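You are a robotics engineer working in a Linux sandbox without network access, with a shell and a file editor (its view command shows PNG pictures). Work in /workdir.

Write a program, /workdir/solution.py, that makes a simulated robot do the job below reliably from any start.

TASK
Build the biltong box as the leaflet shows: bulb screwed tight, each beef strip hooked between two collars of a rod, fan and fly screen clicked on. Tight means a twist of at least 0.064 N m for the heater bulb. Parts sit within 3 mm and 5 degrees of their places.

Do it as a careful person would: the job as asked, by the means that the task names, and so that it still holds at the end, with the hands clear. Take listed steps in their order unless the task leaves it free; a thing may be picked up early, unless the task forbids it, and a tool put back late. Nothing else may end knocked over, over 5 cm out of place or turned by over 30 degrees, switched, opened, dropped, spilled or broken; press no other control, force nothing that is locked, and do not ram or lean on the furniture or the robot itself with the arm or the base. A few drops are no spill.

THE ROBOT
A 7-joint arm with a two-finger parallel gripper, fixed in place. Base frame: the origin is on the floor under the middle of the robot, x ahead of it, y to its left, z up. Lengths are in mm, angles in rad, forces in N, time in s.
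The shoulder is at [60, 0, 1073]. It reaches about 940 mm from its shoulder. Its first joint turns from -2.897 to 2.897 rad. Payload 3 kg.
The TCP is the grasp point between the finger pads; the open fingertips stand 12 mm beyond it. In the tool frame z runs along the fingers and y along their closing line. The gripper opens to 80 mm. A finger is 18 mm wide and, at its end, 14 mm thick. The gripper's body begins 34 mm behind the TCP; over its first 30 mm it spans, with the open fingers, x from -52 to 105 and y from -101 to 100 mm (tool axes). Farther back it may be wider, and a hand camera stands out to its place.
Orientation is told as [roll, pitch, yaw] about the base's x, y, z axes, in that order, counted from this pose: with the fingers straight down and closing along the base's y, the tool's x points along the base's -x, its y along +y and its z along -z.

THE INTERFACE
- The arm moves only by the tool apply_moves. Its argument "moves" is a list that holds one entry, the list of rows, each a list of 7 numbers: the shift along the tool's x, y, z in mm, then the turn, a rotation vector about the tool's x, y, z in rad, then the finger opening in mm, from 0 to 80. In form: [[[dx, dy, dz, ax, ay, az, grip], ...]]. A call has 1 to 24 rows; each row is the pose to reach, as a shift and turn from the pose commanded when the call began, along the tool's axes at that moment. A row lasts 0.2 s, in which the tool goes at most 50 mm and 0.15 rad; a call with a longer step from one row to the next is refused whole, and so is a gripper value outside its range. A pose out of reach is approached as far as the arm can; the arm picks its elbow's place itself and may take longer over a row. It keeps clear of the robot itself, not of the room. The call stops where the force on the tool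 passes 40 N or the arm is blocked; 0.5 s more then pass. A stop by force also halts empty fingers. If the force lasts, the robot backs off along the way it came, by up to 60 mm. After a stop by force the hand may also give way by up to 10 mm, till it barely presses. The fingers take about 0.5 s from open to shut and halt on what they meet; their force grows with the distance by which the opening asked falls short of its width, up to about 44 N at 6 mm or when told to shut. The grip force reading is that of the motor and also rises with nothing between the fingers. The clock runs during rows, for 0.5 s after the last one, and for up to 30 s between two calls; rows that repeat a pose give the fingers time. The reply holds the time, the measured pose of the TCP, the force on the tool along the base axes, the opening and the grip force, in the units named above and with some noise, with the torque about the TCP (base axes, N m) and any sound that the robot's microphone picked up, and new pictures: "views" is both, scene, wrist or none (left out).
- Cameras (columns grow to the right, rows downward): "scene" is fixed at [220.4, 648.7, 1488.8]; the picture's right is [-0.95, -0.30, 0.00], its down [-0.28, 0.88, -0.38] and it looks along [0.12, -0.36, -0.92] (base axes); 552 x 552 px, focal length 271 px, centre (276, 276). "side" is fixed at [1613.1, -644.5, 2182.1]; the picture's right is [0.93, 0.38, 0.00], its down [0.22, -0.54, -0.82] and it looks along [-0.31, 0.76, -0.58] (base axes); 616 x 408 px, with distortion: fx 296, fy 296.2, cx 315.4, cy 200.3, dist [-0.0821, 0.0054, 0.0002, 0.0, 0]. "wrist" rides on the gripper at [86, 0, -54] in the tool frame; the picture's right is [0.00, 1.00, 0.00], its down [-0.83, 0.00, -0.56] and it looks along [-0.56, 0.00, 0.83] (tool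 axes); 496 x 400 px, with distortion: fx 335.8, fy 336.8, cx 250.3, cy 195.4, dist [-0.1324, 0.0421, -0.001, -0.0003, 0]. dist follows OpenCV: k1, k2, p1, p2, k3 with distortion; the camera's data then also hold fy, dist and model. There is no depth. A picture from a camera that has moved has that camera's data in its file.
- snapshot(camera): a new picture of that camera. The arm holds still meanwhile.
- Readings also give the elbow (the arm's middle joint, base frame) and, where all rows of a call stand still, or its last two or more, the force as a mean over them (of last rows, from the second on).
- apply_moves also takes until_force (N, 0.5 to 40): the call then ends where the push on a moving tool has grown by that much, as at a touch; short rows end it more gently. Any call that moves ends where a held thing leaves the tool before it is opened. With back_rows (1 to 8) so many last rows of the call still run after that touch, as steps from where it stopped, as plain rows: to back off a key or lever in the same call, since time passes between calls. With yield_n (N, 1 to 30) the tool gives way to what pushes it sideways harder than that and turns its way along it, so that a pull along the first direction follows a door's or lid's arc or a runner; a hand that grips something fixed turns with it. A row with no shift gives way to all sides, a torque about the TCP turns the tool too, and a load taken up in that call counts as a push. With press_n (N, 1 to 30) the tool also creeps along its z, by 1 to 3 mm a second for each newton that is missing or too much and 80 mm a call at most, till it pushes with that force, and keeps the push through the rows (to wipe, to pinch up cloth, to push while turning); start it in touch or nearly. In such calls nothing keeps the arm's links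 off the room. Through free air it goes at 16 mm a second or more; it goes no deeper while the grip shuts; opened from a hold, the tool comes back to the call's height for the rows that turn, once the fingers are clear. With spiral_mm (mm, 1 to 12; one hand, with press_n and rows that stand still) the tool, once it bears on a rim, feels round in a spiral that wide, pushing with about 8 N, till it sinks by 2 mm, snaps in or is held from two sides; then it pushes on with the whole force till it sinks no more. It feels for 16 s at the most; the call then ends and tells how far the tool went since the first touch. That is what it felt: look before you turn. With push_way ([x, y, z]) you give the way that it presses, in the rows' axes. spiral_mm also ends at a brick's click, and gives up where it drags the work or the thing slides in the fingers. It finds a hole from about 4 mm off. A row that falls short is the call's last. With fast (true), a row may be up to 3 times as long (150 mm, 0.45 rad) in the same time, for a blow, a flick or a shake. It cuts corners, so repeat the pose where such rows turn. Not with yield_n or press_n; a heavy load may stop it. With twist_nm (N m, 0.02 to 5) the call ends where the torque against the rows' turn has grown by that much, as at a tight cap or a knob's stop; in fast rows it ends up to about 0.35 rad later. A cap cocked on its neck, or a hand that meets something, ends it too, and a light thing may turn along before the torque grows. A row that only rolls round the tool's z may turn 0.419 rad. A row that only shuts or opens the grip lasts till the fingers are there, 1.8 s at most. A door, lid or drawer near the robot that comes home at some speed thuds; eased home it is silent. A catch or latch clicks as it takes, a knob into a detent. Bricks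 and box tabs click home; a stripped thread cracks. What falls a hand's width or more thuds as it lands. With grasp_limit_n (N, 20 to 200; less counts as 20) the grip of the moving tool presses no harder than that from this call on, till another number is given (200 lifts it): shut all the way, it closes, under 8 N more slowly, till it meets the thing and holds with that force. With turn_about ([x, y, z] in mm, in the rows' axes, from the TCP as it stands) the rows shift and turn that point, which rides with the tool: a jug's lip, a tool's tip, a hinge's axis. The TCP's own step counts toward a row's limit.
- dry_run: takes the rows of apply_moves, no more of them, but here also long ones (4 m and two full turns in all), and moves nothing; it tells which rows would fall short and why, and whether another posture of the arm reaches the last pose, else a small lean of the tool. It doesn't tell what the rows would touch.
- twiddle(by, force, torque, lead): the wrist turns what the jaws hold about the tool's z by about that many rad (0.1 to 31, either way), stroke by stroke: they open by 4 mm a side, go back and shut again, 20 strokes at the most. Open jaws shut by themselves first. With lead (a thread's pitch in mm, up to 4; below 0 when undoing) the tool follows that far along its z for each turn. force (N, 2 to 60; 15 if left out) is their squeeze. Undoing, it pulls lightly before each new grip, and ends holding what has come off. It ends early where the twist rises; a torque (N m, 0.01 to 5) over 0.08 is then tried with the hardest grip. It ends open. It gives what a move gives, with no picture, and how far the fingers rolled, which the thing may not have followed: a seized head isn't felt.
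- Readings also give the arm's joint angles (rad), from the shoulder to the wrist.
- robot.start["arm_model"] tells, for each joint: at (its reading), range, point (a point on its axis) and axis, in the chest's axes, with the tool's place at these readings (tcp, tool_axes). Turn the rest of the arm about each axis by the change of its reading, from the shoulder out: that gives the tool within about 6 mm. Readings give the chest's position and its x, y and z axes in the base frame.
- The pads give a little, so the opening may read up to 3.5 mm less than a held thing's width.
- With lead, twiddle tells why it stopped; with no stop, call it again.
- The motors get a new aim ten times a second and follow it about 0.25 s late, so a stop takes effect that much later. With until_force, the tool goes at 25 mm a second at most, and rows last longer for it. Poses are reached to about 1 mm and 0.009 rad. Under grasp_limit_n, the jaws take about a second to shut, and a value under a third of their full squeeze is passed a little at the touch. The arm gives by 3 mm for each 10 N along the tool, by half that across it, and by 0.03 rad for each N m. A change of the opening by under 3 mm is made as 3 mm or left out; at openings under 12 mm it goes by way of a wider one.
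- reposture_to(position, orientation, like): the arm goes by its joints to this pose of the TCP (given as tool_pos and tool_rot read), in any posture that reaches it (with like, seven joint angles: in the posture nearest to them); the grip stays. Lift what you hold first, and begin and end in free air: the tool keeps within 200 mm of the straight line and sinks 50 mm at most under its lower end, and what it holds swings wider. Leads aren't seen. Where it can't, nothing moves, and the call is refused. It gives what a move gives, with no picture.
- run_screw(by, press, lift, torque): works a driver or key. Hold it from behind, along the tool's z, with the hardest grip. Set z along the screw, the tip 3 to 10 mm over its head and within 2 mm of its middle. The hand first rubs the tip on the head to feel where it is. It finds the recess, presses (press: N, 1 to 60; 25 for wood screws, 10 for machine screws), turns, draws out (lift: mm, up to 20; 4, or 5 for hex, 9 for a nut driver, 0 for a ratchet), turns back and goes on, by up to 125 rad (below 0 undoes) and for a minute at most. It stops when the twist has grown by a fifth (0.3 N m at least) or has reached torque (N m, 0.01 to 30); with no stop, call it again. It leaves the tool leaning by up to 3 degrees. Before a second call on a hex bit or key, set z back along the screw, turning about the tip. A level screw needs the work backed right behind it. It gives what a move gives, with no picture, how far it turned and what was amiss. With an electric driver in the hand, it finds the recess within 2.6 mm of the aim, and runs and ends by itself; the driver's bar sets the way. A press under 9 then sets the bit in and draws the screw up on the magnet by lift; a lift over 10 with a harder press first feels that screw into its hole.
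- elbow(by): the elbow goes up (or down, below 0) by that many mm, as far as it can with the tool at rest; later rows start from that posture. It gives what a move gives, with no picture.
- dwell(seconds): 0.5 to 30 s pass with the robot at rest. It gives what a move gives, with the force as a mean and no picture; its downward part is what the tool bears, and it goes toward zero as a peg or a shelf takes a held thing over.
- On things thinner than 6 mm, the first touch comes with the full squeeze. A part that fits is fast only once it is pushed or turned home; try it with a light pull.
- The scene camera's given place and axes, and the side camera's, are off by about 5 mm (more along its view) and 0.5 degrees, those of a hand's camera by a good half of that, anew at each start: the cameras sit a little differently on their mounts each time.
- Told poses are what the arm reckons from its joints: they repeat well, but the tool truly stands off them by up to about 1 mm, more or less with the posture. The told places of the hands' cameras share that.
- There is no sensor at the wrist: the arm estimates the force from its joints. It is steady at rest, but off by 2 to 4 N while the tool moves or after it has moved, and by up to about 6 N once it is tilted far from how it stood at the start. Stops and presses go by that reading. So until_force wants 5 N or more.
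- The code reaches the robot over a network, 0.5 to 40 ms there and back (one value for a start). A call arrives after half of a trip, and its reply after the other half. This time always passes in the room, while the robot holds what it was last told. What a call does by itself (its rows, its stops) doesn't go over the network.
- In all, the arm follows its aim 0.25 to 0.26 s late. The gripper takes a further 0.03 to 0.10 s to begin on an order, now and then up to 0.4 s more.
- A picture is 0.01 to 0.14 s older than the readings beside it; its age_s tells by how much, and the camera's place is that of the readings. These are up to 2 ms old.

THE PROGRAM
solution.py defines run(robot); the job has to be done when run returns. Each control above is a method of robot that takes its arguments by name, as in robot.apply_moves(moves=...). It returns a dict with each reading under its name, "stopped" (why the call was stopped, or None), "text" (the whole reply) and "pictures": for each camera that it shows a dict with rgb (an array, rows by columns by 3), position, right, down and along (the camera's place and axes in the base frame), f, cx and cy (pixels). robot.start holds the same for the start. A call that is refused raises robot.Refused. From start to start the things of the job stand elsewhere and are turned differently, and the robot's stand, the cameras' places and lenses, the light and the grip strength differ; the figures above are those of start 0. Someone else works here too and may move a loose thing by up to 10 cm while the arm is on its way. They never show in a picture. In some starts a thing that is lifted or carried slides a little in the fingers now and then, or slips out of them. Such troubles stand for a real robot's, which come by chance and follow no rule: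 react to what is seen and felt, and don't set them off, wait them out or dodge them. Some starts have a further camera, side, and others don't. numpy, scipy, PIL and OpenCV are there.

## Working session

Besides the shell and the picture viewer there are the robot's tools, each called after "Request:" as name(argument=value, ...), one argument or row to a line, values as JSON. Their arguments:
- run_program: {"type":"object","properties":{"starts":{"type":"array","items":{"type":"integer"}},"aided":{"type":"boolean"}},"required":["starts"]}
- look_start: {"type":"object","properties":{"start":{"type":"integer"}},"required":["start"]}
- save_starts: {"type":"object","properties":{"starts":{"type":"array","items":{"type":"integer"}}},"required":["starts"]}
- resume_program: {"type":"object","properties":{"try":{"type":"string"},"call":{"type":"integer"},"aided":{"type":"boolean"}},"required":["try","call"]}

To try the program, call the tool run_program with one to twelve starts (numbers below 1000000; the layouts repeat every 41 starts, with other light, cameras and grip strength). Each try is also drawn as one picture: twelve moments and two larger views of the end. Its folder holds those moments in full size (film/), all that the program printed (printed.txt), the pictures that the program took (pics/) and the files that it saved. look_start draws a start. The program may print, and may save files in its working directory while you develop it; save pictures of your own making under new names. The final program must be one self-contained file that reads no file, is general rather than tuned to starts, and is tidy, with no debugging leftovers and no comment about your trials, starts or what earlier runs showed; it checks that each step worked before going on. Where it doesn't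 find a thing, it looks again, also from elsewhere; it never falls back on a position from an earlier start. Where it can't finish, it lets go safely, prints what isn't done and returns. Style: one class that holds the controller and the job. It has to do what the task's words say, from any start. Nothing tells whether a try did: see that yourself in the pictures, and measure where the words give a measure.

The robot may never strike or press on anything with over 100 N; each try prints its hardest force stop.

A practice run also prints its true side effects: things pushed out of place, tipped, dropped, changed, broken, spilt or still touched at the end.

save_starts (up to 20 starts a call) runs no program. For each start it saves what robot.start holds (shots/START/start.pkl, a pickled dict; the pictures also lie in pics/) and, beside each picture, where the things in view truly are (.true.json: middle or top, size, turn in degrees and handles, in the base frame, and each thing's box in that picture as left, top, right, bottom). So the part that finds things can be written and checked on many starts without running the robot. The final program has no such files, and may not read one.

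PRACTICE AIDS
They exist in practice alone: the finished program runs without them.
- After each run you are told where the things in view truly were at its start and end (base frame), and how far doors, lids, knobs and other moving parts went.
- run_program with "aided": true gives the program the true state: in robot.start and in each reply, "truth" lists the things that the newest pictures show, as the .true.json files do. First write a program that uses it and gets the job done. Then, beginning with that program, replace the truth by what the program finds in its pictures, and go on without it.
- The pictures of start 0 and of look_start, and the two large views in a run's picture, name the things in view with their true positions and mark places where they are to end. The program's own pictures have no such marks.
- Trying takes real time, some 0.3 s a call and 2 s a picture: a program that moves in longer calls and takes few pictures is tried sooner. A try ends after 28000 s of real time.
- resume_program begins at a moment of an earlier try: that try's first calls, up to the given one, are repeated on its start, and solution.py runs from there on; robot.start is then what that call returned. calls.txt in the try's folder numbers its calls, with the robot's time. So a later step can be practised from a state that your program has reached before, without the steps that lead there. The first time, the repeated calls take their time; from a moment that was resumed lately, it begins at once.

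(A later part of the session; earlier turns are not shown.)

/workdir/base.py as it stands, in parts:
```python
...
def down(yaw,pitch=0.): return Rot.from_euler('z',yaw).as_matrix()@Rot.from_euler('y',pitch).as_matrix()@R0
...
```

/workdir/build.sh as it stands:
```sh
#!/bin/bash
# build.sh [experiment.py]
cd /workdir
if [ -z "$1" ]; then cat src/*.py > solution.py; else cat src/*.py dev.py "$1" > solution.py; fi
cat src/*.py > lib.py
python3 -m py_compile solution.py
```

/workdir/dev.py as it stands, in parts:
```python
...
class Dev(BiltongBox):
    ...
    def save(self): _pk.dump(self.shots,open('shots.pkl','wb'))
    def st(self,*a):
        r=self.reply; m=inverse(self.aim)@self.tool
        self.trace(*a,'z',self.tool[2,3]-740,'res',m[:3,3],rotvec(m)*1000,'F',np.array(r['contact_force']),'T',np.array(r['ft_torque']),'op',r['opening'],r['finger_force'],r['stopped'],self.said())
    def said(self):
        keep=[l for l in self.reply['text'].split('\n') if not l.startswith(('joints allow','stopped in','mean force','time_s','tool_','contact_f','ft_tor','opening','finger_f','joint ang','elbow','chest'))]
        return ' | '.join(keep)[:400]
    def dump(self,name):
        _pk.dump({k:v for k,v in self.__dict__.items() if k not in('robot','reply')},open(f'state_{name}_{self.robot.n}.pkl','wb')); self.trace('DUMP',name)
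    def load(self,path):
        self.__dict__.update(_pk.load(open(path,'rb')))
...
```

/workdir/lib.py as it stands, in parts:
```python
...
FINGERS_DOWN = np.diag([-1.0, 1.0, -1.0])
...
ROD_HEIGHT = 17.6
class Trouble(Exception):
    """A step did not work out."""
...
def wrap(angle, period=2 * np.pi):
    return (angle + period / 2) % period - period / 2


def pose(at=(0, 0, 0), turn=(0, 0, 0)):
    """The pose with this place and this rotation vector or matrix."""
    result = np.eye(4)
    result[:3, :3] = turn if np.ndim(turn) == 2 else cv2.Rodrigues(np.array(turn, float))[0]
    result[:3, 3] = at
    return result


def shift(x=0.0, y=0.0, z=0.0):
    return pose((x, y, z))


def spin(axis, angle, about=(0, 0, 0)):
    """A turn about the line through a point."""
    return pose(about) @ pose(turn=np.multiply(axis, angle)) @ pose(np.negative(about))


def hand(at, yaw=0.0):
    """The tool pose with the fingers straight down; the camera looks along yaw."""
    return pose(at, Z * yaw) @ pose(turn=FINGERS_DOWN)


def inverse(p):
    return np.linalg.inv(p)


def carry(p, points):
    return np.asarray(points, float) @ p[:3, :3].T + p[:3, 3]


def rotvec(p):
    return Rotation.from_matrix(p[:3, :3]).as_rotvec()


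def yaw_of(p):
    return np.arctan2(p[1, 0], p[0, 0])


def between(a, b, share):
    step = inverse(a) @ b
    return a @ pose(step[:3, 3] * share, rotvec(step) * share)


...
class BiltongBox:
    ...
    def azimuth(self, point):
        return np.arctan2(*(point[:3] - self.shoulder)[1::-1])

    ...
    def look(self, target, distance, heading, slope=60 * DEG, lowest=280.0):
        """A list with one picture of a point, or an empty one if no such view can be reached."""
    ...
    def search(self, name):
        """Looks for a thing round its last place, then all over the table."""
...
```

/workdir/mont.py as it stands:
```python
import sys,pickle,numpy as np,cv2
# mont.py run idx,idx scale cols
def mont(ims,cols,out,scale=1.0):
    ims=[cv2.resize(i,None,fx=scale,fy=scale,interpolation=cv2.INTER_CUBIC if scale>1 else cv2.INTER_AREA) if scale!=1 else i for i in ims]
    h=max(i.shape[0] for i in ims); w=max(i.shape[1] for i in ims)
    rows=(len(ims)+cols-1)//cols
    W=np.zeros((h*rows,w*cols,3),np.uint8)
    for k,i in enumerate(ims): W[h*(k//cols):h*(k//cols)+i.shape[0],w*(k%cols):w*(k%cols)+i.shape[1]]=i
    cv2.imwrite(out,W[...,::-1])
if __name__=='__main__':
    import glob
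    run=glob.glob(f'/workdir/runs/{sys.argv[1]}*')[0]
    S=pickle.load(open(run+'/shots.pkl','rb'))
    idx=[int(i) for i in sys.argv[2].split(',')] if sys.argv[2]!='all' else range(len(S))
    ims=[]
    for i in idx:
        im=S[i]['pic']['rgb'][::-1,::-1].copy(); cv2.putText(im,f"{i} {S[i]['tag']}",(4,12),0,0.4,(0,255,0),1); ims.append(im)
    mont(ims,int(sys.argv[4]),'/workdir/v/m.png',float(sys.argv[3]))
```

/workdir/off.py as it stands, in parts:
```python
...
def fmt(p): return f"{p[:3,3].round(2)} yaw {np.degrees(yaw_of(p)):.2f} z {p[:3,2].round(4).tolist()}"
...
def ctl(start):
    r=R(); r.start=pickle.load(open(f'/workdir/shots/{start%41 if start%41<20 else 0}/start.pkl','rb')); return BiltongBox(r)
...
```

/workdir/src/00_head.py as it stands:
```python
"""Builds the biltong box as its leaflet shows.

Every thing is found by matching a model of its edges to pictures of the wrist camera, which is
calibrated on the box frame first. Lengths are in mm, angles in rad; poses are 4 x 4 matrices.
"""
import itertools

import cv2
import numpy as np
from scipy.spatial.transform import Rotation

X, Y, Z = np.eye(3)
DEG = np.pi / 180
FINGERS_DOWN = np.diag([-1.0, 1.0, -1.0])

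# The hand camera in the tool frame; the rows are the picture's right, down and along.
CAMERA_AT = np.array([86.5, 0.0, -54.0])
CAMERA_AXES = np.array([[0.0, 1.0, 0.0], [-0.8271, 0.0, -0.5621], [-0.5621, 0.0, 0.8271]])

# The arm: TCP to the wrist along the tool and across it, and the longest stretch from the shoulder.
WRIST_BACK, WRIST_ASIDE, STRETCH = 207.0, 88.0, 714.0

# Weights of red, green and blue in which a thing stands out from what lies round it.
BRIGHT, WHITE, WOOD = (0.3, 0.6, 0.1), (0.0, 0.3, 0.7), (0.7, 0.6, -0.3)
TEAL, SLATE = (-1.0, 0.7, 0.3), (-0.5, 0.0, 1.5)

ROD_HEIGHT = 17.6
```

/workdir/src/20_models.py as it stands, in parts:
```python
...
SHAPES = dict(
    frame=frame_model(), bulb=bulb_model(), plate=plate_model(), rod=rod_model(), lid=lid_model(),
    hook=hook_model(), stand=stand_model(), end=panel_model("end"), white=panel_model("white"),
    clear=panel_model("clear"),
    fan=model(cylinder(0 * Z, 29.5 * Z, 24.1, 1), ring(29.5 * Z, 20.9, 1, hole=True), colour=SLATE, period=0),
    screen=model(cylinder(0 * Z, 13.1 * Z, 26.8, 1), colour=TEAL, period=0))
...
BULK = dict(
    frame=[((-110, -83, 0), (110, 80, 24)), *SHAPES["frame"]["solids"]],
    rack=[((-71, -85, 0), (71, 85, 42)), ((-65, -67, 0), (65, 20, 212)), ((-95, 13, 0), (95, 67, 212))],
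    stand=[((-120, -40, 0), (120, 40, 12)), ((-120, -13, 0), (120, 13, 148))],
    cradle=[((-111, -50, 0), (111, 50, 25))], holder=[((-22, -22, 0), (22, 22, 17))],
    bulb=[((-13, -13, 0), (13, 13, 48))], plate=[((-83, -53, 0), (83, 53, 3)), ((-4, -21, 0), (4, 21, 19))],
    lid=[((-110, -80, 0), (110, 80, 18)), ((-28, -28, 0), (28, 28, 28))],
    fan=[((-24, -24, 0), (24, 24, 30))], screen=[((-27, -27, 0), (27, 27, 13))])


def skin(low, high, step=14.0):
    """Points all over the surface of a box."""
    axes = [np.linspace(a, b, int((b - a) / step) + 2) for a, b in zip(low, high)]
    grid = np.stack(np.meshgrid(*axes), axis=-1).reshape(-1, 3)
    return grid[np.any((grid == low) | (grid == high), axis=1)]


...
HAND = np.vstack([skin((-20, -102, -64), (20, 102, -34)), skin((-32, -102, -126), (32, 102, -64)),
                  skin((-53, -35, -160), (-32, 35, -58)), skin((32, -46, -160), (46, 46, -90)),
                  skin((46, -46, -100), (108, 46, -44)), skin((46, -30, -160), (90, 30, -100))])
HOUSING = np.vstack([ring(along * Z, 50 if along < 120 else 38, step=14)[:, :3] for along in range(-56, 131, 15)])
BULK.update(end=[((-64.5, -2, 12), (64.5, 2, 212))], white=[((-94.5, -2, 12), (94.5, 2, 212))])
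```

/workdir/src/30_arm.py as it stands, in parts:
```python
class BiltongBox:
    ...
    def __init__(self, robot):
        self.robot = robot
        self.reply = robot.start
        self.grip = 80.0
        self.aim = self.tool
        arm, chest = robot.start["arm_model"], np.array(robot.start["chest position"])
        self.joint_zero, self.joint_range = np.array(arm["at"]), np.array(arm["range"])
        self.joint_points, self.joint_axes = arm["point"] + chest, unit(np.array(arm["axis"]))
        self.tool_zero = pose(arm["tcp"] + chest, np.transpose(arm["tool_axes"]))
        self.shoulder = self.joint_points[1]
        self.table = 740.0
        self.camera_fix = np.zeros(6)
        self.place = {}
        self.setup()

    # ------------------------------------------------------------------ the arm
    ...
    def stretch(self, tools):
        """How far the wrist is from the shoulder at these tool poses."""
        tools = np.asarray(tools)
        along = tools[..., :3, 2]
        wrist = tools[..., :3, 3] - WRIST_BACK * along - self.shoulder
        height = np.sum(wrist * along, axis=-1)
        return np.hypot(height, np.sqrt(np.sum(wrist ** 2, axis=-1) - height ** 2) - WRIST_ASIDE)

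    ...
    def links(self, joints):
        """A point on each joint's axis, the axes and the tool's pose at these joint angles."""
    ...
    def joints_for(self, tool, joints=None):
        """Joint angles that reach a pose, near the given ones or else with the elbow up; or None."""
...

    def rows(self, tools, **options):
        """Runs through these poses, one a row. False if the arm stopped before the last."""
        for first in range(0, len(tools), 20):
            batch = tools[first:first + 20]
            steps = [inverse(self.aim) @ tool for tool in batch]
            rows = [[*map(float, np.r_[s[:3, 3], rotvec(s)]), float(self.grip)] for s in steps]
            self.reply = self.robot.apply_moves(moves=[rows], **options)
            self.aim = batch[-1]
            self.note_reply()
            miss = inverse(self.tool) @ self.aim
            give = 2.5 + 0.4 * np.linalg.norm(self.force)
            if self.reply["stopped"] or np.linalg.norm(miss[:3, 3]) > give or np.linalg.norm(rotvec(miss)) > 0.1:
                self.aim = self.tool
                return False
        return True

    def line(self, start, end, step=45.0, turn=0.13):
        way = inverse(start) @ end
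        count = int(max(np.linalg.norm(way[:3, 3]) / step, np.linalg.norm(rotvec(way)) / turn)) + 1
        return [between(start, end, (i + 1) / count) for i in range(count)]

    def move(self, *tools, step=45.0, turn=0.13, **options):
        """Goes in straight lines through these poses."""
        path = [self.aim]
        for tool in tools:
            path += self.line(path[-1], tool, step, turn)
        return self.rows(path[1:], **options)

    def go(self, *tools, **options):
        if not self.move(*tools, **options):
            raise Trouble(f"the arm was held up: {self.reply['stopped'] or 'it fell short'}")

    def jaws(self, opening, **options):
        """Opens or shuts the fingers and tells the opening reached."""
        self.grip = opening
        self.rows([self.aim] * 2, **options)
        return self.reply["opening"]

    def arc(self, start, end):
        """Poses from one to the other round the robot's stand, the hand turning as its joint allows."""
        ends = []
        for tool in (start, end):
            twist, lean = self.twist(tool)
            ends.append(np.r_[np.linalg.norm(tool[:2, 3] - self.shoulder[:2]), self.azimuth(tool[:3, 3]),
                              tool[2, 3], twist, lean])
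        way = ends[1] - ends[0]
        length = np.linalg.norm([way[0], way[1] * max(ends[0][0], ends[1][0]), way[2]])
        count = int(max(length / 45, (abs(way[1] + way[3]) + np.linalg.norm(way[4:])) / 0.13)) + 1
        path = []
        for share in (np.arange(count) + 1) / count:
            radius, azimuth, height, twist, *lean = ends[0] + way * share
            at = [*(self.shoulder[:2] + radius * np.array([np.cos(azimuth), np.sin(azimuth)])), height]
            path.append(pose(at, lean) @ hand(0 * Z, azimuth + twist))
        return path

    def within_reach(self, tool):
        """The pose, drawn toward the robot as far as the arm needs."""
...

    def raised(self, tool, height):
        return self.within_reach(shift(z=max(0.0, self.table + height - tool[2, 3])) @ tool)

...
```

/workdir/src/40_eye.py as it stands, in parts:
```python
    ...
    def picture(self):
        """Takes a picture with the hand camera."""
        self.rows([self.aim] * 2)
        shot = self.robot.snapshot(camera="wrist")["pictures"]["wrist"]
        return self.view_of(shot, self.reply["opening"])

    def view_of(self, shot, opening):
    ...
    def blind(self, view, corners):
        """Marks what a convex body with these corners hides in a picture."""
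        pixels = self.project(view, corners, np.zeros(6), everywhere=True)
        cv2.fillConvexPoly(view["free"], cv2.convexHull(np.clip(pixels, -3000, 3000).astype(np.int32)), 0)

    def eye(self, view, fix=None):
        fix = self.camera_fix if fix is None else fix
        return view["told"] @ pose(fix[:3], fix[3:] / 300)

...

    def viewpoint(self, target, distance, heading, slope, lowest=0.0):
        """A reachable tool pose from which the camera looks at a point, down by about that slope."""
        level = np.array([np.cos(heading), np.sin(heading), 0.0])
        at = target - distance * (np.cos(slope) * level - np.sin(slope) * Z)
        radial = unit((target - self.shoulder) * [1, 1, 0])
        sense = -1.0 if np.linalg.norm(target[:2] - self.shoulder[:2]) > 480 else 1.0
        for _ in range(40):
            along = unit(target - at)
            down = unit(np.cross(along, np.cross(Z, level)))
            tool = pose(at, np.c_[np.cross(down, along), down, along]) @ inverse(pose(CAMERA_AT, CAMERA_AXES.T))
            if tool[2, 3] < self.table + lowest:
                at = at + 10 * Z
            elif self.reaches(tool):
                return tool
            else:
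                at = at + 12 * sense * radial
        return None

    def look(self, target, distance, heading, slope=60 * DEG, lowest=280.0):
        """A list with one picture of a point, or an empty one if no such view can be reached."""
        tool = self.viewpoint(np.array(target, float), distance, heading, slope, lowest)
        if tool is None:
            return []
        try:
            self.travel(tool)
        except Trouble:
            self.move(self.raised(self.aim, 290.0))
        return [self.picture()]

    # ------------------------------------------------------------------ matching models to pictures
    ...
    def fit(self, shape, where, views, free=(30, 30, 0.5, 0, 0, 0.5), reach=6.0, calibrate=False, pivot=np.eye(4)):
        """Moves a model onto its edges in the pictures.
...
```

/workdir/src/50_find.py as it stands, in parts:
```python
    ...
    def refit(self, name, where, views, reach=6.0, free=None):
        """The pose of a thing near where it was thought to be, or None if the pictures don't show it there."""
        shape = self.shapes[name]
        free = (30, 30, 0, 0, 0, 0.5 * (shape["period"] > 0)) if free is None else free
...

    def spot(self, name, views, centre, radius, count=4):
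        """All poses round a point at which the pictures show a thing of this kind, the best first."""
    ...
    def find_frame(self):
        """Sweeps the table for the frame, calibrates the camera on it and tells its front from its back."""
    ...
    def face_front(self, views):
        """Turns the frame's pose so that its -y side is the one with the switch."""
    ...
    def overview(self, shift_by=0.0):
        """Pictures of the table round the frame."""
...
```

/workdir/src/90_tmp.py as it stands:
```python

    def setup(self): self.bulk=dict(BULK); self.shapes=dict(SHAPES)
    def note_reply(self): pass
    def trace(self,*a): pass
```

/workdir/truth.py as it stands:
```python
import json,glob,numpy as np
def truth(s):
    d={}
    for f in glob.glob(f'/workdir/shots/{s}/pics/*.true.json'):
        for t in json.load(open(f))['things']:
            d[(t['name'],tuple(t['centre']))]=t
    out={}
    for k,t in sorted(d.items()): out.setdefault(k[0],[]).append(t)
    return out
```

```bash
cd /workdir; python3 - <<'E'
import re
s=open('src/30_arm.py').read()
a=s.index('    def rows(self'); b=s.index('    def arc(self')
s=s[:a]+'''    def line(self, start, end, step=45.0, turn=0.13):
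        way = inverse(start) @ end
        count = int(max(np.linalg.norm(way[:3, 3]) / step, np.linalg.norm(rotvec(way)) / turn)) + 1
        return [between(start, end, (i + 1) / count) for i in range(count)]

    def resync(self):
        """Takes the measured pose for the commanded one."""
        self.aim, self.doubt = self.tool, 4 * SCATTER

    def track(self, aim):
        """Follows the commanded pose, which the arm does not tell, with a Kalman filter on the measured one."""
        lever = np.eye(6)
        lever[:3, 3:] = np.cross(np.eye(3), (aim - self.aim)[:3, 3]).T
        self.aim, self.doubt = aim, lever @ self.doubt @ lever.T + SCATTER * np.repeat([0.1, 0.005], 3)
        if np.linalg.norm(self.force) < 5 and not self.reply["stopped"]:
            gain = self.doubt @ np.linalg.inv(self.doubt + SCATTER)
            change = gain @ np.r_[(self.tool - aim)[:3, 3], rotvec(self.tool @ inverse(aim))]
            self.aim = pose(change[:3]) @ spin(change[3:], 1.0, aim[:3, 3]) @ aim
            self.doubt = self.doubt - gain @ self.doubt

    def move(self, *tools, step=45.0, **options):
        """Goes in straight lines through these poses. False if the arm stopped before the last."""
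        path = [self.aim]
        for tool in tools:
            path += self.line(path[-1], tool, step)
        for first in range(1, len(path), 21):
            batch = [self.aim] + self.line(self.aim, path[first], 49.0, 0.145) + path[first + 1:first + 21]
            steps = [inverse(self.aim) @ tool for tool in batch[1:]]
            rows = [[*map(float, np.r_[s[:3, 3], rotvec(s)]), float(self.grip)] for s in steps]
            self.reply = self.robot.apply_moves(moves=[rows], **options)
            self.note_reply()
            touch = re.search(r"row (\\d+): the force on the tool changed", self.reply["stopped"] or "")
            if touch:
                start, end = batch[int(touch[1]) - 1:int(touch[1]) + 1]
                way = (end - start)[:3, 3]
                self.track(between(start, end, np.clip((self.tool - start)[:3, 3] @ way / (way @ way + 1e-6), -1, 2)))
                return False
            miss = inverse(self.tool) @ batch[-1]
            give = 6 + 0.4 * np.linalg.norm(self.force)
            if self.reply["stopped"] or np.linalg.norm(miss[:3, 3]) > give or np.linalg.norm(rotvec(miss)) > 0.1:
                self.resync()
                return False
            self.track(batch[-1])
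        return True

    def go(self, *tools, **options):
        if not self.move(*tools, **options):
            raise Trouble(f"the arm was held up: {self.reply['stopped'] or 'it fell short'}")

    def feel(self, tool, force=10.0, step=10.0):
        """Goes slowly to a pose. False if it touched something on the way."""
        return self.move(tool, step=step, until_force=force)

    def jaws(self, opening, **options):
        """Opens or shuts the fingers and tells the opening reached."""
        self.grip = opening
        self.move(self.aim, self.aim, **options)
        return self.reply["opening"]

'''+s[b:]
a=s.index('    def raised(self')
s=s[:a]+'''    def raised(self, tool):
        """The pose, lifted till the hand and its load are above everything on the table."""
        points = [HAND[::5], [(0, -54, 12), (0, 54, 12)]]
        points += [carry(self.held, skin(*box, 500)) for box in self.bulk.get(self.load, [])]
        lowest = carry(tool, np.vstack(points))[:, 2].min()
        return self.within_reach(shift(z=max(0.0, self.table + self.ceiling - lowest)) @ tool)

    def travel(self, tool):
        """Rises till it is clear of everything, crosses over and comes down."""
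        up, over = self.raised(self.aim), self.raised(tool)
        path = self.line(self.aim, up) + [self.raised(p) for p in self.arc(up, over)] + self.line(over, tool)
        self.go(*map(self.within_reach, path[:-1]), tool)
'''
s=s.replace('''        self.aim = self.tool
        arm, chest''','''        self.resync()
        arm, chest''').replace('''        self.place = {}
        self.setup()
''','''        self.ceiling = 250.0
        self.place, self.shapes, self.bulk = {}, dict(SHAPES), dict(BULK)
        self.load, self.held = None, np.eye(4)
''')
open('src/30_arm.py','w').write(s)

s=open('src/00_head.py').read()
s=s.replace('import itertools\n','import itertools\nimport re\n').replace('''88.0, 714.0
''','''88.0, 714.0
# The variances with which it reaches a place and an orientation.
SCATTER = np.diag(np.repeat([0.5, 0.005], 3) ** 2)
''')
open('src/00_head.py','w').write(s)

s=open('src/40_eye.py').read()
s=s.replace('''        """Takes a picture with the hand camera."""
        self.rows([self.aim] * 2)
        shot = self.robot.snapshot(camera="wrist")["pictures"]["wrist"]
        return self.view_of(shot, self.reply["opening"])
''','''        """Takes a picture with the hand camera; the fingers and what they hold are masked out."""
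        self.move(self.aim, self.aim)
        view = self.view_of(self.robot.snapshot(camera="wrist")["pictures"]["wrist"], self.reply["opening"])
        if self.load in SLIDES:
            self.measure_load(view)
        for low, high in self.bulk.get(self.load, []):
            self.blind(view, carry(view["tool"] @ self.held, skin(np.subtract(low, 1.5), np.add(high, 1.5), 25)))
        return view

    def measure_load(self, view):
        """Measures how the held thing sits in the fingers."""
        where = view["tool"] @ self.held
        found, share = self.fit(self.shapes[self.load], where, [view], SLIDES[self.load], 12, pivot=inverse(self.held))
        self.trace("held", self.load, share, inverse(where) @ found)
        if share > 0.5:
            self.held = inverse(view["tool"]) @ found
''')
s=s.replace('''        try:
            self.travel(tool)
        except Trouble:
            self.move(self.raised(self.aim, 290.0))
        return [self.picture()]''','''        self.travel(tool)
        return [self.picture()]''')
s=s.replace('''    def viewpoint(self, target, distance, heading, slope, lowest=0.0):''','''    def viewpoint(self, target, distance, heading, slope):''').replace('''            if tool[2, 3] < self.table + lowest:
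                at = at + 10 * Z''','''            if self.raised(tool)[2, 3] > tool[2, 3]:
                at = at + 10 * Z''').replace('slope=60 * DEG, lowest=280.0):','slope=60 * DEG):').replace('heading, slope, lowest)','heading, slope)')
open('src/40_eye.py','w').write(s)
open('src/90_tmp.py','w').write('''
    def note_reply(self): pass
    def trace(self,*a): pass
''')
s=open('src/20_models.py').read()
s=s.replace('''BULK.update(end=[((-64.5, -2, 12), (64.5, 2, 212))], white=[((-94.5, -2, 12), (94.5, 2, 212))])
''','')
s=s.replace('''    fan=[((-24, -24, 0), (24, 24, 30))], screen=[((-27, -27, 0), (27, 27, 13))])
''','''    fan=[((-24, -24, 0), (24, 24, 30))], screen=[((-27, -27, 0), (27, 27, 13))],
    end=[((-64.5, -2, 12), (64.5, 2, 212))], white=[((-94.5, -2, 12), (94.5, 2, 212))],
    clear=[((-94.5, -2, 12), (94.5, 2, 212))], rod=[((-111, -7, 11), (111, 7, 24))],
    hook=[((-3, -10, 100), (3, 10, 148)), ((-13, -6, 28), (13, 6, 105))])

# How far a held thing may have shifted along and turned about the tool's axes.
SLIDES = dict.fromkeys(("bulb", "plate", "rod", "hook", "lid", "fan", "screen"), (3, 0.3, 3, 0.003, 0.05, 0.003))
''')
open('src/20_models.py','w').write(s)
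E
cat > src/45_room.py <<'E'

    # ------------------------------------------------------------------ keeping clear

    def gap(self, points, without=()):
        """How near these points come to the things on the table."""
        least = np.inf
        for name, where in self.place.items():
            if name not in without:
                local = carry(inverse(where), points)
                for low, high in self.bulk[name]:
                    beyond = np.maximum(low - local, local - high)
                    apart = np.linalg.norm(np.maximum(beyond, 0), axis=1) + np.minimum(beyond.max(axis=1), 0)
                    least = min(least, apart.min())
        return least

    def clearance(self, tool, opening, without=()):
        """How far the hand and the wrist stay from other things at a pose; -100 if it is out of reach."""
        joints = self.joints_for(tool) if self.stretch(tool) <= STRETCH else None
        if joints is None:
            return -100.0
        points, axes, _ = self.links(joints)
        housing = carry(pose(points[5], np.c_[axes[4], np.cross(axes[5], axes[4]), axes[5]]), HOUSING)
        forearm = [point - back * axes[4] for point in housing[::3] if (point - points[5]) @ axes[5] > 40
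                   for back in (40, 80)]
        fingers = [(x, side * (opening / 2 + y), z) for x in (-9.5, 9.5) for side in (1, -1)
                   for y, z in ((0, 12), (14, 12), (15, 0), (16, -10), (20, -17), (24, -24), (28, -30))]
        return min(self.gap(carry(tool, HAND), (*without, "rack" if "panel" in without else None)),
                   self.gap(carry(tool, fingers), without), self.gap(np.vstack([housing, forearm])) - 8)

    def ease(self, tool, opening, without=()):
        """A measure of how roomy and untwisted a pose is; -inf where it won't do."""
        twist = self.twist(tool)[0]
        room = self.clearance(tool, opening, without) if -1.9 < twist < 3.4 else -1.0
        return min(room, 22) - 1.5 * abs(twist) if room > 1 else -np.inf

    def choose(self, name, where, options, opening, seats=(), lift=0.0):
        """Of the (cost, grasp) options the one that is cheap and leaves most room, here and at a seat."""
        best, best_worth = None, -np.inf
        for cost, grasp in sorted(options, key=lambda option: option[0]):
            if 22 * (1 + bool(seats)) - cost <= best_worth:
                break
            if self.stretch(shift(z=lift) @ where @ grasp) > STRETCH:
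                continue
            worth = self.ease(where @ grasp, opening, (name, HOLDERS.get(name))) - cost
            if seats and worth > -np.inf:
                worth += self.best_seat(seats, grasp, opening)[0]
            if worth > best_worth:
                best, best_worth = grasp, worth
        if best is None:
            raise Trouble(f"there is no room to take hold of the {name}")
        self.trace("chose", name, best_worth, best)
        return best

    def best_seat(self, seats, grasp, opening):
        """Of a thing's equal seats in the frame the one that suits this grasp best, with its ease."""
        rated = []
        for seat in seats:
            tool = self.place["frame"] @ seat @ grasp
            reached = self.stretch(shift(z=self.entry) @ tool) <= STRETCH
            rated.append((self.ease(tool, opening) if reached else -np.inf, seat))
        return max(rated, key=lambda pair: pair[0])
E
sed -i 's/return min(self.gap(carry(tool, HAND), (\*without, "rack" if "panel" in without else None)),/return min(self.gap(carry(tool, HAND), without),/' src/45_room.py; grep -n "def survey" -A12 src/50_find.py
```

```text
81:    def survey(self):
82-        views = self.find_frame()
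83-        self.face_front(views)
84-        views = views[:-6] + self.overview()
85-        for name in ("bulb", "plate", "white", "rod", "stand", "lid", "fan", "screen"):
86-            found = self.spot(name, views, self.place["frame"][:3, 3], 480)
87-            if found:
88-                self.place[name] = found[0]
```

```bash
cd /workdir; python3 - <<'E'
s=open('src/45_room.py').read()
s=s.replace('''        return min(self.gap(carry(tool, HAND), without),
                   self.gap(carry(tool, fingers), without), self.gap(np.vstack([housing, forearm])) - 8)''','''        return min(self.gap(carry(tool, HAND)), self.gap(carry(tool, fingers), without),
                   self.gap(np.vstack([housing, forearm])) - 8)''')
s=s.replace('seats=(), lift=0.0):','seats=()):').replace('shift(z=lift)','shift(z=33)').replace('self.best_seat(seats, grasp, opening)','self.best_seat(name, seats, grasp, opening)').replace('def best_seat(self, seats,','def best_seat(self, name, seats,').replace('shift(z=self.entry)','shift(z=205 if name in PANELS else 0)')
open('src/45_room.py','w').write(s)

s=open('src/20_models.py').read()
s=s.replace('''    rack=[((-71, -85, 0), (71, 85, 42)), ((-65, -67, 0), (65, 20, 212)), ((-95, 13, 0), (95, 67, 212))],
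''','''    rack=[((-71, -85, 0), (71, 85, 12)), ((-95, 12, 12), (95, 68, 212)), ((-65, -68, 12), (65, 12, 212))],
''')
s+='''
PANELS = ("end", "white", "clear")
HOLDERS = dict(bulb="holder", rod="cradle", hook="stand", end="rack", white="rack", clear="rack")
'''
open('src/20_models.py','w').write(s)

s=open('src/50_find.py').read()
s=s[:s.index('    def survey')]+'''    def note(self, name, where):
        """Keeps the place of a thing, or of the holder that it tells."""
        if name in ("white", "stand"):
            outward = Y if name == "white" else X
            where = where @ spin(Z, np.pi * (where[:3, :3] @ outward @ (where[:3, 3] - self.shoulder) < 0))
        if name == "white":
            name, where = "rack", where @ shift(y=-60)
        if name == "bulb":
            self.place["holder"] = where
        self.place[name] = where

    def survey(self):
        views = self.find_frame()
        self.face_front(views)
        views = views[:-6] + self.overview()
        for name in ("bulb", "plate", "white", "rod", "stand", "lid", "fan", "screen"):
            found = self.spot(name, views, self.place["frame"][:3, 3], 480)
            if found:
                self.note(name, found[0])
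            if len(found) == 3 and name == "rod":
                self.place["cradle"] = pose(np.mean(found, axis=0)[:3, 3], found[0][:3, :3])

    def search(self, name):
        """Looks for a thing round its last place, then all over the table."""
        last = self.place.get(name)
        plans = [(0, 0), (0, 14)] if last is None else [(1, 0), (1, 50), (0, 0), (0, 14)]
        for nearby, turn in plans:
            centre = (last if nearby else self.place["frame"])[:3, 3]
            if nearby:
                views = self.look(centre, 420, self.azimuth(centre) + turn * DEG, 72 * DEG)
            else:
                views = self.overview(turn)
            found = self.spot(name, views, centre, 170 if nearby else 520)
            if found:
                if name == "frame":
                    found[0] = found[0] @ spin(Z, np.pi * (found[0][:3, 0] @ last[:3, 0] < 0))
                return self.note(name, found[0])
        raise Trouble(f"the {name} was not found")

    def locate_frame(self, heading, back=60.0, height=330.0):
        """Looks down on the frame with the hand upright, and gives its pose."""
        for _ in range(4):
            where = self.place["frame"]
            self.travel(self.raised(hand(carry(where, height * Z), heading) @ shift(x=back)))
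            seen = self.refit("frame", where, [self.picture()], 8)
            if seen is None:
                self.search("frame")
                continue
            self.place["frame"] = seen
            if np.linalg.norm((seen - where)[:3, 3]) < 6:
                return seen
        raise Trouble("the frame could not be located")
'''
open('src/50_find.py','w').write(s)
E
cat > src/60_hand.py <<'E'

    # ------------------------------------------------------------------ taking and letting go

    def hover(self, tool, height):
        return self.within_reach(shift(z=height) @ tool)

    def heading(self, tool):
        return self.azimuth(tool[:3, 3]) + self.twist(tool)[0]

    def grasp(self, name, where, grasp, opening, width, squeeze=200):
        """Comes down on a thing and shuts the fingers. False, with the fingers open, if they missed it."""
        self.jaws(opening)
        if self.feel(where @ grasp):
            if width - 4.5 < self.jaws(0, grasp_limit_n=squeeze) < width + 1.5:
                self.load, self.held = name, inverse(self.tool) @ where
                return True
            self.trace("missed", name, self.reply["opening"])
            self.jaws(opening)
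        self.trace("missed", name, self.reply["stopped"])
        return False

    def fetch(self, name, options, opening, width, seats, squeeze=200):
        """Takes a thing off the table."""
        for _ in range(6):
            if name not in self.place:
                self.search(name)
            where = self.place[name]
            grasp = self.choose(name, where, options, opening, seats)
            self.grip = 80.0
            self.travel(self.hover(where @ grasp, 130))
            seen = self.refit(name, where, [self.picture()], 8)
            if seen is None:
                self.search(name)
                continue
            self.place[name] = seen
            if np.linalg.norm((seen - where)[:3, 3]) > 6:
                continue
            if self.grasp(name, seen, grasp, opening, width, squeeze):
                del self.place[name]
                self.go(self.hover(self.aim, 40), step=12)
                return
            options = [(cost + 12 * np.allclose(other, grasp), other) for cost, other in options]
            self.go(self.hover(self.aim, 130), step=25)
        raise Trouble(f"the {name} could not be picked up")

    def bring(self, seats, opening, **view):
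        """Carries the load over the frame, looks at both, and gives the seat that suits."""
        grasp = inverse(self.held)
        seat = self.best_seat(self.load, seats, grasp, opening)[1]
        self.locate_frame(self.heading(self.place["frame"] @ seat @ grasp), **view)
        return self.place["frame"] @ seat

    def holding_at(self, where):
        """The tool pose that puts the load at a pose."""
        return where @ inverse(self.held)

    def offset(self, where):
        """The place of the load, seen from a pose."""
        return (inverse(where) @ self.tool @ self.held)[:3, 3]

    def release(self, opening, rise=45.0):
        """Lets go and draws the fingers out."""
        self.load = None
        self.jaws(opening)
        self.go(self.within_reach(self.aim @ shift(z=-rise)), step=15)

    def sits(self, name, seat, views=None):
        """Whether pictures show a thing at its seat."""
        self.grip = 80.0
        if views is None:
            self.go(self.hover(self.aim, 60))
            views = [self.picture()]
        found, share = self.fit(self.shapes[name], seat, views, (3, 3, 3, 0.02, 0.02, 0.03), 6)
        self.trace("sits", name, share, inverse(seat) @ found)
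        return share > 0.5

    def built_in(self, low, high):
        """Notes that a box in the frame is now filled."""
        shape = self.shapes["frame"]
        self.shapes["frame"] = dict(shape, solids=np.vstack([shape["solids"], [(low, high)]]))
        self.bulk["frame"] = self.bulk["frame"] + [(low, high)]
E
cat > src/70_job.py <<'E'

    # ------------------------------------------------------------------ the steps of the leaflet

    def screw_in_bulb(self):
        self.fetch("bulb", [(0, hand(47 * Z, k * np.pi / 4)) for k in range(8)], 44, 26, (), squeeze=20)
        self.held = self.held @ spin(Z, yaw_of(inverse(self.held) @ pose(turn=FINGERS_DOWN)))
        seats = [pose(27.7 * Z, Z * side * np.pi / 2) for side in (1, -1)]
        seat = self.bring(seats, 36)
        self.travel(self.holding_at(seat @ shift(z=160)))
        self.feel(self.holding_at(seat @ shift(z=25)), 15)
        self.picture()
        touched = not self.feel(self.holding_at(seat @ shift(z=-5)), 6, 3)
        self.st("bulb touch", touched, self.offset(seat))
        home = shift(z=1.0) @ self.aim
        self.load, turned, stops = None, 0.0, 0
        self.jaws(34)
        for _ in range(45):
            self.go(home @ spin(Z, -0.3))
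            self.reply = self.robot.twiddle(by=0.58, force=15, torque=0.078, lead=2.5)
            self.resync()
            self.grip = self.reply["opening"]
            self.st("tw")
            rolled = rotvec(inverse(home) @ self.tool)[2] + 0.3
            stops = stops + 1 if self.reply["stopped"] else 0
            if stops == 3:
                break
        self.go(home)
        self.jaws(44)
        self.feel(self.hover(self.aim, 60), 15)
        self.go(self.hover(self.aim, 40))
        self.sits("bulb", seat @ shift(z=-6.5))

    def lay_plate(self):
        grasps = [(0.4 * abs(tilt), spin(X, tilt * DEG, 17.5 * Z) @ hand((17.5 + 0.12 * abs(tilt)) * Z, side * 90 * DEG))
                  for side in (1, -1) for tilt in range(-24, 25, 8)]
        seats = [pose(73.5 * Z, Z * turn) for turn in (0, np.pi)]
        self.fetch("plate", grasps, 22, 8, seats)
        seat = self.bring(seats, 22, back=0.0, height=280.0)
        self.travel(self.holding_at(seat @ shift(z=170)))
        self.feel(self.holding_at(seat @ shift(z=14)), 15)
        self.st("plate over", self.offset(seat))
        self.seat_load(seat, 9.5, 0.015)
        self.release(22)
        self.sits("plate", seat)
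        self.built_in((-83, -53, 24), (83, 53, 77))

    def wiggle(self, where, turn, sway=(2.0, 2.0), depth=2.5, count=40):
        """Stirs the load about a pose at which it meets a rim, sinking a little, so that it drops in."""
        path = []
        for k in range(count):
            x, y, yaw = np.sin(2 * np.pi * k / np.array([8.0, 5.7, 13.3]))
            path.append(where @ pose((sway[0] * x, sway[1] * y, 1 - (1 + depth) * k / count), Z * turn * yaw))
        self.move(*map(self.holding_at, path + [where @ shift(z=-depth)]))

    def seat_load(self, seat, rim, turn):
        """Lowers the load to its seat, stirring it in where it meets a rim on the way."""
        for attempt in range(4):
            self.feel(self.holding_at(seat @ shift(z=-5)), 7, 3)
            height = self.offset(seat)[2]
            self.st("seat", attempt, self.offset(seat))
            if height < 0.35 * rim:
                return
            self.wiggle(seat @ shift(z=height + 1), turn, np.ones(2) * (1.5 + attempt))
        raise Trouble(f"the {self.load} did not go into its seat")

    def panel_grasps(self, name):
        """Grasps along a panel's top edge, upright or leaning along it, with their costs."""
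        grasps = []
        for along, lean, side, yaw in itertools.product((0, 18, 52) if name == "end" else (0, 35, 66),
                                                        range(0, 33, 8), (1, -1), (0, np.pi)):
            if side > 0 or along or lean:
                at = np.array([side * along, 0, 203.0])
                grasps.append((0.08 * along + 0.5 * lean, spin(Y, side * lean * DEG, at) @ hand(at, yaw)))
        return grasps

    def locate_panel(self, name, slot):
        """The pose of a panel in the rack."""
        for _ in range(3):
            where = self.place["rack"] @ shift(y=slot)
            top, self.grip = carry(where, 170 * Z), 80.0
            views = self.look(top, 300, yaw_of(where) + 90 * DEG, 55 * DEG)
            views += self.look(top, 230, self.azimuth(top) + wrap(yaw_of(where) - self.azimuth(top), np.pi), 65 * DEG)
            seen = self.refit(name, where, views, 8, (10, 10, 0, 0.05, 0, 0.05))
            if seen is not None:
                return seen
            self.search("white")
        raise Trouble(f"the {name} panel was not found")

    def draw_panel(self, where):
        """Lifts the held panel out of the rack, leaning it toward the robot where the reach needs that."""
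        path, lean = [], 0.0
        for rise in (11, 22, 33, *range(50, 251, 20)):
            for _ in range(40):
                tool = self.holding_at(where @ spin(X, lean, 212 * Z) @ shift(z=rise))
                if self.stretch(tool) <= STRETCH or rise <= 33:
                    break
                lean += DEG
            path.append(tool)
        self.go(*path)

    def slide_in_panel(self, name, slot, side):
        seats = [side @ pose(12 * Z, Z * turn) for turn in (0, np.pi)]
        where = self.locate_panel(name, slot)
        grasp = self.choose(name, where, self.panel_grasps(name), 18, seats)
        self.travel(shift(z=33) @ where @ grasp)
        if not self.grasp(name, where, grasp, 18, 6):
            raise Trouble(f"the {name} panel could not be picked up")
        self.held = shift(x=0) @ inverse(shift(x=(self.tool @ inverse(grasp) - where)[:3, 3] @ where[:3, 0]) @ grasp)
        self.draw_panel(where)
        self.st("drawn")
        seat = self.bring(seats, 14, back=70.0)
        mouth = seat @ shift(z=200)
        self.travel(self.holding_at(mouth @ shift(z=6)))
        for attempt in range(4):
            if self.feel(self.holding_at(mouth @ shift(z=-14)), 6, 2):
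                break
            height = self.offset(mouth)[2]
            self.st("mouth", attempt, self.offset(mouth))
            corners = (2.2 + 0.6 * attempt) * np.sin(2 * np.pi * np.outer(np.arange(41), [1 / 8, 1 / 5.7]))
            length = 2 * self.bulk[name][0][1][0] - 5
            self.move(*[self.holding_at(mouth @ pose((0, (a + b) / 2, height + 2 - 3.5 * k / 40), Z * (a - b) / length))
                        for k, (a, b) in enumerate(corners)], self.holding_at(mouth @ shift(z=height - 1.5)))
        else:
            raise Trouble(f"the {name} panel did not enter its grooves")
        self.feel(self.holding_at(seat @ shift(z=12)), 12)
        self.st("down", self.offset(seat))
        self.feel(self.holding_at(seat @ shift(z=-6)), 8, 2)
        self.st("bottom", self.offset(seat))
        self.release(16)
        self.sits(name, seat @ shift(z=0))
        corners = carry(side, [(-self.bulk[name][0][1][0], -2, 24), (self.bulk[name][0][1][0], 2, 224)])
        self.built_in(*np.sort(corners, axis=0))

    def lay_rod(self, across):
        grasps = [(0.4 * abs(tilt), spin(X, tilt * DEG, ROD_HEIGHT * Z) @ hand((ROD_HEIGHT + 5) * Z, yaw))
                  for yaw in (0, np.pi) for tilt in (0, 6, -6, 12, -12)]
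        seats = [pose((0, across, 191 - ROD_HEIGHT), Z * turn) for turn in (0, np.pi)]
        self.fetch("rod", grasps, 19, 11.7, seats)
        seat = self.bring(seats, 17)
        self.travel(self.holding_at(seat @ shift(z=48)))
        self.seat_load(seat, 20, 0.01)
        self.release(17)
        self.sits("rod", seat)

    def hang_strip(self, along, spot):
        stand = self.place["stand"]
        where = stand @ shift(x=along)
        seats = [shift(*spot, 66) @ spin(Z, np.pi)]
        grasp = self.choose("hook", where, [(0, hand(147 * Z, side * np.pi / 2)) for side in (1, -1)], 16, seats)
        self.grip = 80.0
        views = self.look(carry(where, 130 * Z), 200, yaw_of(where) - 40 * DEG, 50 * DEG)
        self.travel(self.hover(where @ grasp, 60))
        seen = self.refit("hook", where, views + [self.picture()], 8, (6, 3, 0.5, 0.05, 0.02, 0.05))
        if seen is None or not self.grasp("hook", seen, grasp, 16, 6):
            raise Trouble("a strip could not be picked up")
        self.picture()
        for way in ((0, 7.5), (15, 7.5), (45, 10)):
            ok = self.feel(self.holding_at(seen @ shift(0, *way)), 8, 4)
            self.st("unhook", ok)
            self.picture()
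        seat = self.bring(seats, 14)
        self.travel(self.holding_at(seat @ shift(y=15, z=135)))
        for way in ((15, 30), (15, 7.5), (0, 7.5), (0, -1)):
            ok = self.feel(self.holding_at(seat @ shift(0, *way)), 7, 4)
            self.st("hook on", ok, self.offset(seat))
            self.picture()
        self.release(14)
        self.sits("hook", seat)
E
cat > exp.py <<'E'
def run(robot):
    b=Dev(robot)
    try:
        b.survey(); b.dump('survey')
        b.screw_in_bulb(); b.dump('bulb')
        b.lay_plate(); b.dump('plate')
        b.slide_in_panel('end',-60,pose((99,0,0),Z*np.pi/2)); b.dump('end1')
        b.slide_in_panel('end',-20,pose((-99,0,0),Z*np.pi/2)); b.dump('end2')
        b.slide_in_panel('white',60,shift(y=69)); b.dump('white')
    except Trouble as e: print('TROUBLE',e,b.reply['text'][:100],b.said())
    finally: b.save()
E
./build.sh exp.py; python3 - <<'E'
import numpy as np
d=np.array([1.,2,3]); th=np.array([.1,.5,-.2]); print(np.cross(np.eye(3),d).T@th, np.cross(th,d))
E
```

```text
[ 1.9 -0.5 -0.3] [ 1.9 -0.5 -0.3]
```

Request:
run_program(
  starts=[9],
  aided=true,
)

```text
start 9: the program ran to its end; ended at 313 s after 118 calls; force stops 0; side effects: none; picture: runs/022_start9/film.png
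truly, at the start (base frame, mm): biltong box frame middle [490.0, 347.0, 852.0], turned -51.0 degrees; drip plate middle [626.0, 209.0, 749.0], turned 47.0 degrees; notched end panel middle [340.0, 519.0, 852.0], turned -15.0 degrees; notched end panel middle [350.0, 558.0, 852.0], turned -15.0 degrees; clear front panel middle [361.0, 596.0, 852.0], turned -15.0 degrees; white back panel middle [372.0, 635.0, 852.0], turned -15.0 degrees; hanging rod middle [313.0, 217.0, 758.0], turned -28.0 degrees; hanging rod middle [330.0, 248.0, 758.0], turned -28.0 degrees; hanging rod middle [347.0, 280.0, 758.0], turned -28.0 degrees; hooked beef strip middle [656.0, 48.0, 828.0], turned 50.0 degrees; hooked beef strip middle [679.0, 76.0, 828.0], turned 50.0 degrees; hooked beef strip middle [703.0, 104.0, 828.0], turned 50.0 degrees; hooked beef strip middle [727.0, 133.0, 828.0], turned 50.0 degrees; hooked beef strip middle [750.0, 161.0, 828.0], turned 50.0 degrees; hooked beef strip middle [774.0, 190.0, 828.0], turned 50.0 degrees; biltong box lid middle [161.0, 476.0, 754.0], turned -44.0 degrees
truly, at the end (base frame, mm): biltong box frame middle [490.0, 347.0, 852.0], turned -51.0 degrees; drip plate middle [626.0, 209.0, 749.0], turned 47.0 degrees; notched end panel middle [340.0, 519.0, 852.0], turned -15.0 degrees; notched end panel middle [350.0, 558.0, 852.0], turned -15.0 degrees; clear front panel middle [361.0, 596.0, 852.0], turned -15.0 degrees; white back panel middle [372.0, 635.0, 852.0], turned -15.0 degrees; hanging rod middle [313.0, 217.0, 758.0], turned -28.0 degrees; hanging rod middle [330.0, 248.0, 758.0], turned -28.0 degrees; hanging rod middle [347.0, 280.0, 758.0], turned -28.0 degrees; hooked beef strip middle [656.0, 48.0, 828.0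], turned 50.0 degrees; hooked beef strip middle [679.0, 76.0, 828.0], turned 50.0 degrees; hooked beef strip middle [703.0, 104.0, 828.0], turned 50.0 degrees; hooked beef strip middle [727.0, 133.0, 828.0], turned 50.0 degrees; hooked beef strip middle [750.0, 161.0, 828.0], turned 50.0 degrees; hooked beef strip middle [774.0, 190.0, 828.0], turned 50.0 degrees; biltong box lid middle [161.0, 476.0, 754.0], turned -44.0 degrees
TROUBLE there is no room to take hold of the plate time_s: 312.8
tool_pos: [490.3, 346.9, 975.3]
tool_rot: [0.0, -0.002, 0.682]
contact_force: [-0.1, 0
```

```bash
cd /workdir; ./L 1 260 | grep -v "^\[3[0-9] " | awk 'NR<14 || NR>34 || NR%5==0'
```

```text
/workdir/runs/022_start9
[3 p0] frame 0.88 [491.93 348.05 740.  ] yaw 128.91 z [0.0, 0.0, 1.0]
[3 p0] frame 0.29 [158.7  476.95 740.  ] yaw 135.67 z [0.0, 0.0, 1.0]
[3 p0] frame 0.2 [587.84 241.02 740.  ] yaw 137.37 z [0.0, 0.0, 1.0]
[3 p0] frame 0.15 [552.03 277.74 740.  ] yaw 131.19 z [0.0, 0.0, 1.0]
[22 p6] red [np.float32(0.2431497), np.float32(0.59714967)]
[40 p12] bulb 1.0 [492.16 129.76 740.  ] yaw 0.00 z [0.0, 0.0, 1.0]
[47 p13] held bulb 0.19 [-1.16  0.04  1.43] yaw 0.00 z [-0.0095, -0.0, 1.0]
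[47 p13] frame 0.92 [490.45 347.29 740.07] yaw -51.10 z [0.0, 0.0, 1.0]
[51 p14] held bulb 0.34 [-0.29  0.04  0.77] yaw 0.00 z [-0.0071, -0.0, 1.0]
[52 p14] bulb touch True [-0.38  0.13 -0.47] z 73.9 res [0.36 0.03 0.  ] [-3.01 -0.   -1.07] F [-1.1 -0.5  1.7] T [ 0.02 -0.15 -0.11] op 23.9 18.1 stopped in row 11: the force on the tool changed by as much as was asked; the commanded pose now lies on the row'
[55 p14] tw z 75.1 res [0. 0. 0.] [ 0. -0.  0.] F [-1.5  1.   0.5] T [-0.22 -0.36 -0.25] op 37.8 0.0 None fingers rolled: 0.576 | strokes: 1
[57 p14] tw z 74.8 res [-0.  0.  0.] [ 0. -0. -0.] F [-1.5  1.  -0.1] T [-0.15 -0.42  0.04] op 37.8 0.1 None fingers rolled: 0.576 | strokes: 1
[61 p14] tw z 74.8 res [0. 0. 0.] [-0.  0.  0.] F [ 0.6 -0.7  0.2] T [-0.02 -0.06 -0.04] op 37.6 0.0 None fingers rolled: 0.576 | strokes: 1
[71 p14] tw z 75.2 res [0. 0. 0.] [0. 0. 0.] F [-0.7  1.5  2.5] T [-0.12 -0.23 -0.03] op 37.4 0.1 None fingers rolled: 0.576 | strokes: 1
[81 p14] tw z 74.5 res [-0.  0.  0.] [0. 0. 0.] F [-0.6 -0.2  1. ] T [-0.04 -0.21 -0.1 ] op 36.4 0.0 None fingers rolled: 0.576 | strokes: 1
[91 p14] tw z 75.0 res [0. 0. 0.] [-0.  0. -0.] F [-0.9 -0.5 -0.1] T [-0.1  -0.16 -0.23] op 36.2 0.0 None fingers rolled: 0.576 | strokes: 1
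[101 p14] tw z 74.8 res [0. 0. 0.] [ 0.  0. -0.] F [ 0.2 -0.4 -1. ] T [-0.06 -0.06  0.18] op 36.0 0.0 None fingers rolled: 0.576 | strokes: 1
[103 p14] tw z 74.6 res [ 0. -0.  0.] [0. 0. 0.] F [-1.2  0.7  0.8] T [-0.09 -0.31 -0.04] op 35.8 0.0 None fingers rolled: 0.576 | strokes: 1
[105 p14] tw z 74.6 res [0. 0. 0.] [0. 0. 0.] F [ 0.2  0.8 -0.6] T [-0.08 -0.15 -0.1 ] op 35.8 0.2 None fingers rolled: 0.576 | strokes: 1
[107 p14] tw z 74.7 res [0. 0. 0.] [0. 0. 0.] F [-1.3 -0.6 -1. ] T [-0.04 -0.15 -0.08] op 35.8 0.0 the twist at the wrist rose to the torque asked for fingers rolled: 0.175 | strokes: 2 | stopped: the twist at the wrist rose to the torque asked for
[109 p14] tw z 74.8 res [ 0.  0. -0.] [-0.  0. -0.] F [ 0.  -0.2  0.5] T [ 0.02  0.06 -0.09] op 35.6 0.0 the twist at the wrist rose to the torque asked for fingers rolled: 0.035 | strokes: 2 | stopped: the twist at the wrist rose to the torque asked for
[111 p14] tw z 74.9 res [0. 0. 0.] [-0.  0. -0.] F [-1.5  0.1  0.7] T [-0.08 -0.08 -0.03] op 35.8 0.0 the twist at the wrist rose to the torque asked for fingers rolled: 0.017 | strokes: 2 | stopped: the twist at the wrist rose to the torque asked for
[118 p15] sits bulb 0.97 [-0.18  0.45 -0.4 ] yaw -0.02 z [-0.0035, 0.0005, 1.0]
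[118 p15] DUMP bulb
```

```bash
cd /workdir; cat >> off.py <<'E'
def state(pat):
    p=sorted(glob.glob('/workdir/runs/'+pat))[-1]; st=int(p.split('start')[-1].split('/')[0]); b=ctl(st); b.__dict__.update(pickle.load(open(p,'rb'))); return b
E
python3 - <<'E'
from off import *
b=state('022*/state_bulb*')
for side in (1,-1):
  for tilt in range(-24,25,8):
    g=spin(X, tilt * DEG, 17.5 * Z) @ hand((17.5 + 0.12 * abs(tilt)) * Z, side * 90 * DEG)
    T=b.place['plate']@g
    S=[b.place['frame']@pose(73.5*Z,Z*t)@g for t in (0,np.pi)]
    print(side,tilt,round(b.twist(T)[0],2),round(b.clearance(T,22,('plate',))),[(round(b.twist(s)[0],2),round(b.clearance(s,22)),round(b.gap(carry(s,HAND)))) for s in S])
print({k:fmt(v) for k,v in b.place.items()})
E
```

```text
1 -24 2.04 -13 [(np.float64(0.0), -8, -8), (np.float64(3.14), -8, -8)]
1 -16 2.04 -15 [(np.float64(0.0), -8, -8), (np.float64(3.14), -8, -8)]
1 -8 2.04 -16 [(np.float64(0.0), 9, 9), (np.float64(3.14), 9, 9)]
1 0 2.04 -17 [(np.float64(0.0), 16, 26), (np.float64(3.14), 16, 26)]
1 8 2.04 -13 [(np.float64(0.0), 9, 9), (np.float64(3.14), 9, 9)]
1 16 2.04 -13 [(np.float64(0.0), -8, -8), (np.float64(3.14), -8, -8)]
1 24 2.04 -13 [(np.float64(0.0), -8, -8), (np.float64(3.14), -8, -8)]
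-1 -24 -1.1 -13 [(np.float64(3.14), -8, -8), (np.float64(0.0), -8, -8)]
-1 -16 -1.1 -15 [(np.float64(3.14), -8, -8), (np.float64(0.0), -8, -8)]
-1 -8 -1.1 -16 [(np.float64(3.14), 9, 9), (np.float64(0.0), 9, 9)]
-1 0 -1.1 -17 [(np.float64(3.14), 16, 26), (np.float64(0.0), 16, 26)]
-1 8 -1.1 -13 [(np.float64(3.14), 9, 9), (np.float64(0.0), 9, 9)]
-1 16 -1.1 6 [(np.float64(3.14), -8, -8), (np.float64(0.0), -8, -8)]
-1 24 -1.1 -3 [(np.float64(3.14), -8, -8), (np.float64(0.0), -8, -8)]
{'frame': '[490.45 347.29 740.07] yaw -51.10 z [0.0, 0.0, 1.0]', 'holder': '[492.81 129.15 740.  ] yaw 0.00 z [0.0, 0.0, 1.0]', 'plate': '[625.97 207.76 740.  ] yaw 46.98 z [0.0, 0.0, 1.0]', 'rack': '[355.44 574.55 740.  ] yaw -15.64 z [0.0, 0.0, 1.0]', 'rod': '[329.52 247.77 740.  ] yaw 151.83 z [0.0, 0.0, 1.0]', 'cradle': '[329.53 247.7  740.  ] yaw 151.83 z [0.0, 0.0, 1.0]', 'stand': '[712.74 115.96 740.  ] yaw 50.07 z [0.0, 0.0, 1.0]', 'lid': '[160.8  475.95 740.  ] yaw 135.76 z [0.0, 0.0, 1.0]', 'fan': '[523.   43.9 740. ] yaw 0.00 z [0.0, 0.0, 1.0]', 'screen': '[564.51 -27.22 740.  ] yaw 0.00 z [0.0, 0.0, 1.0]'}
```

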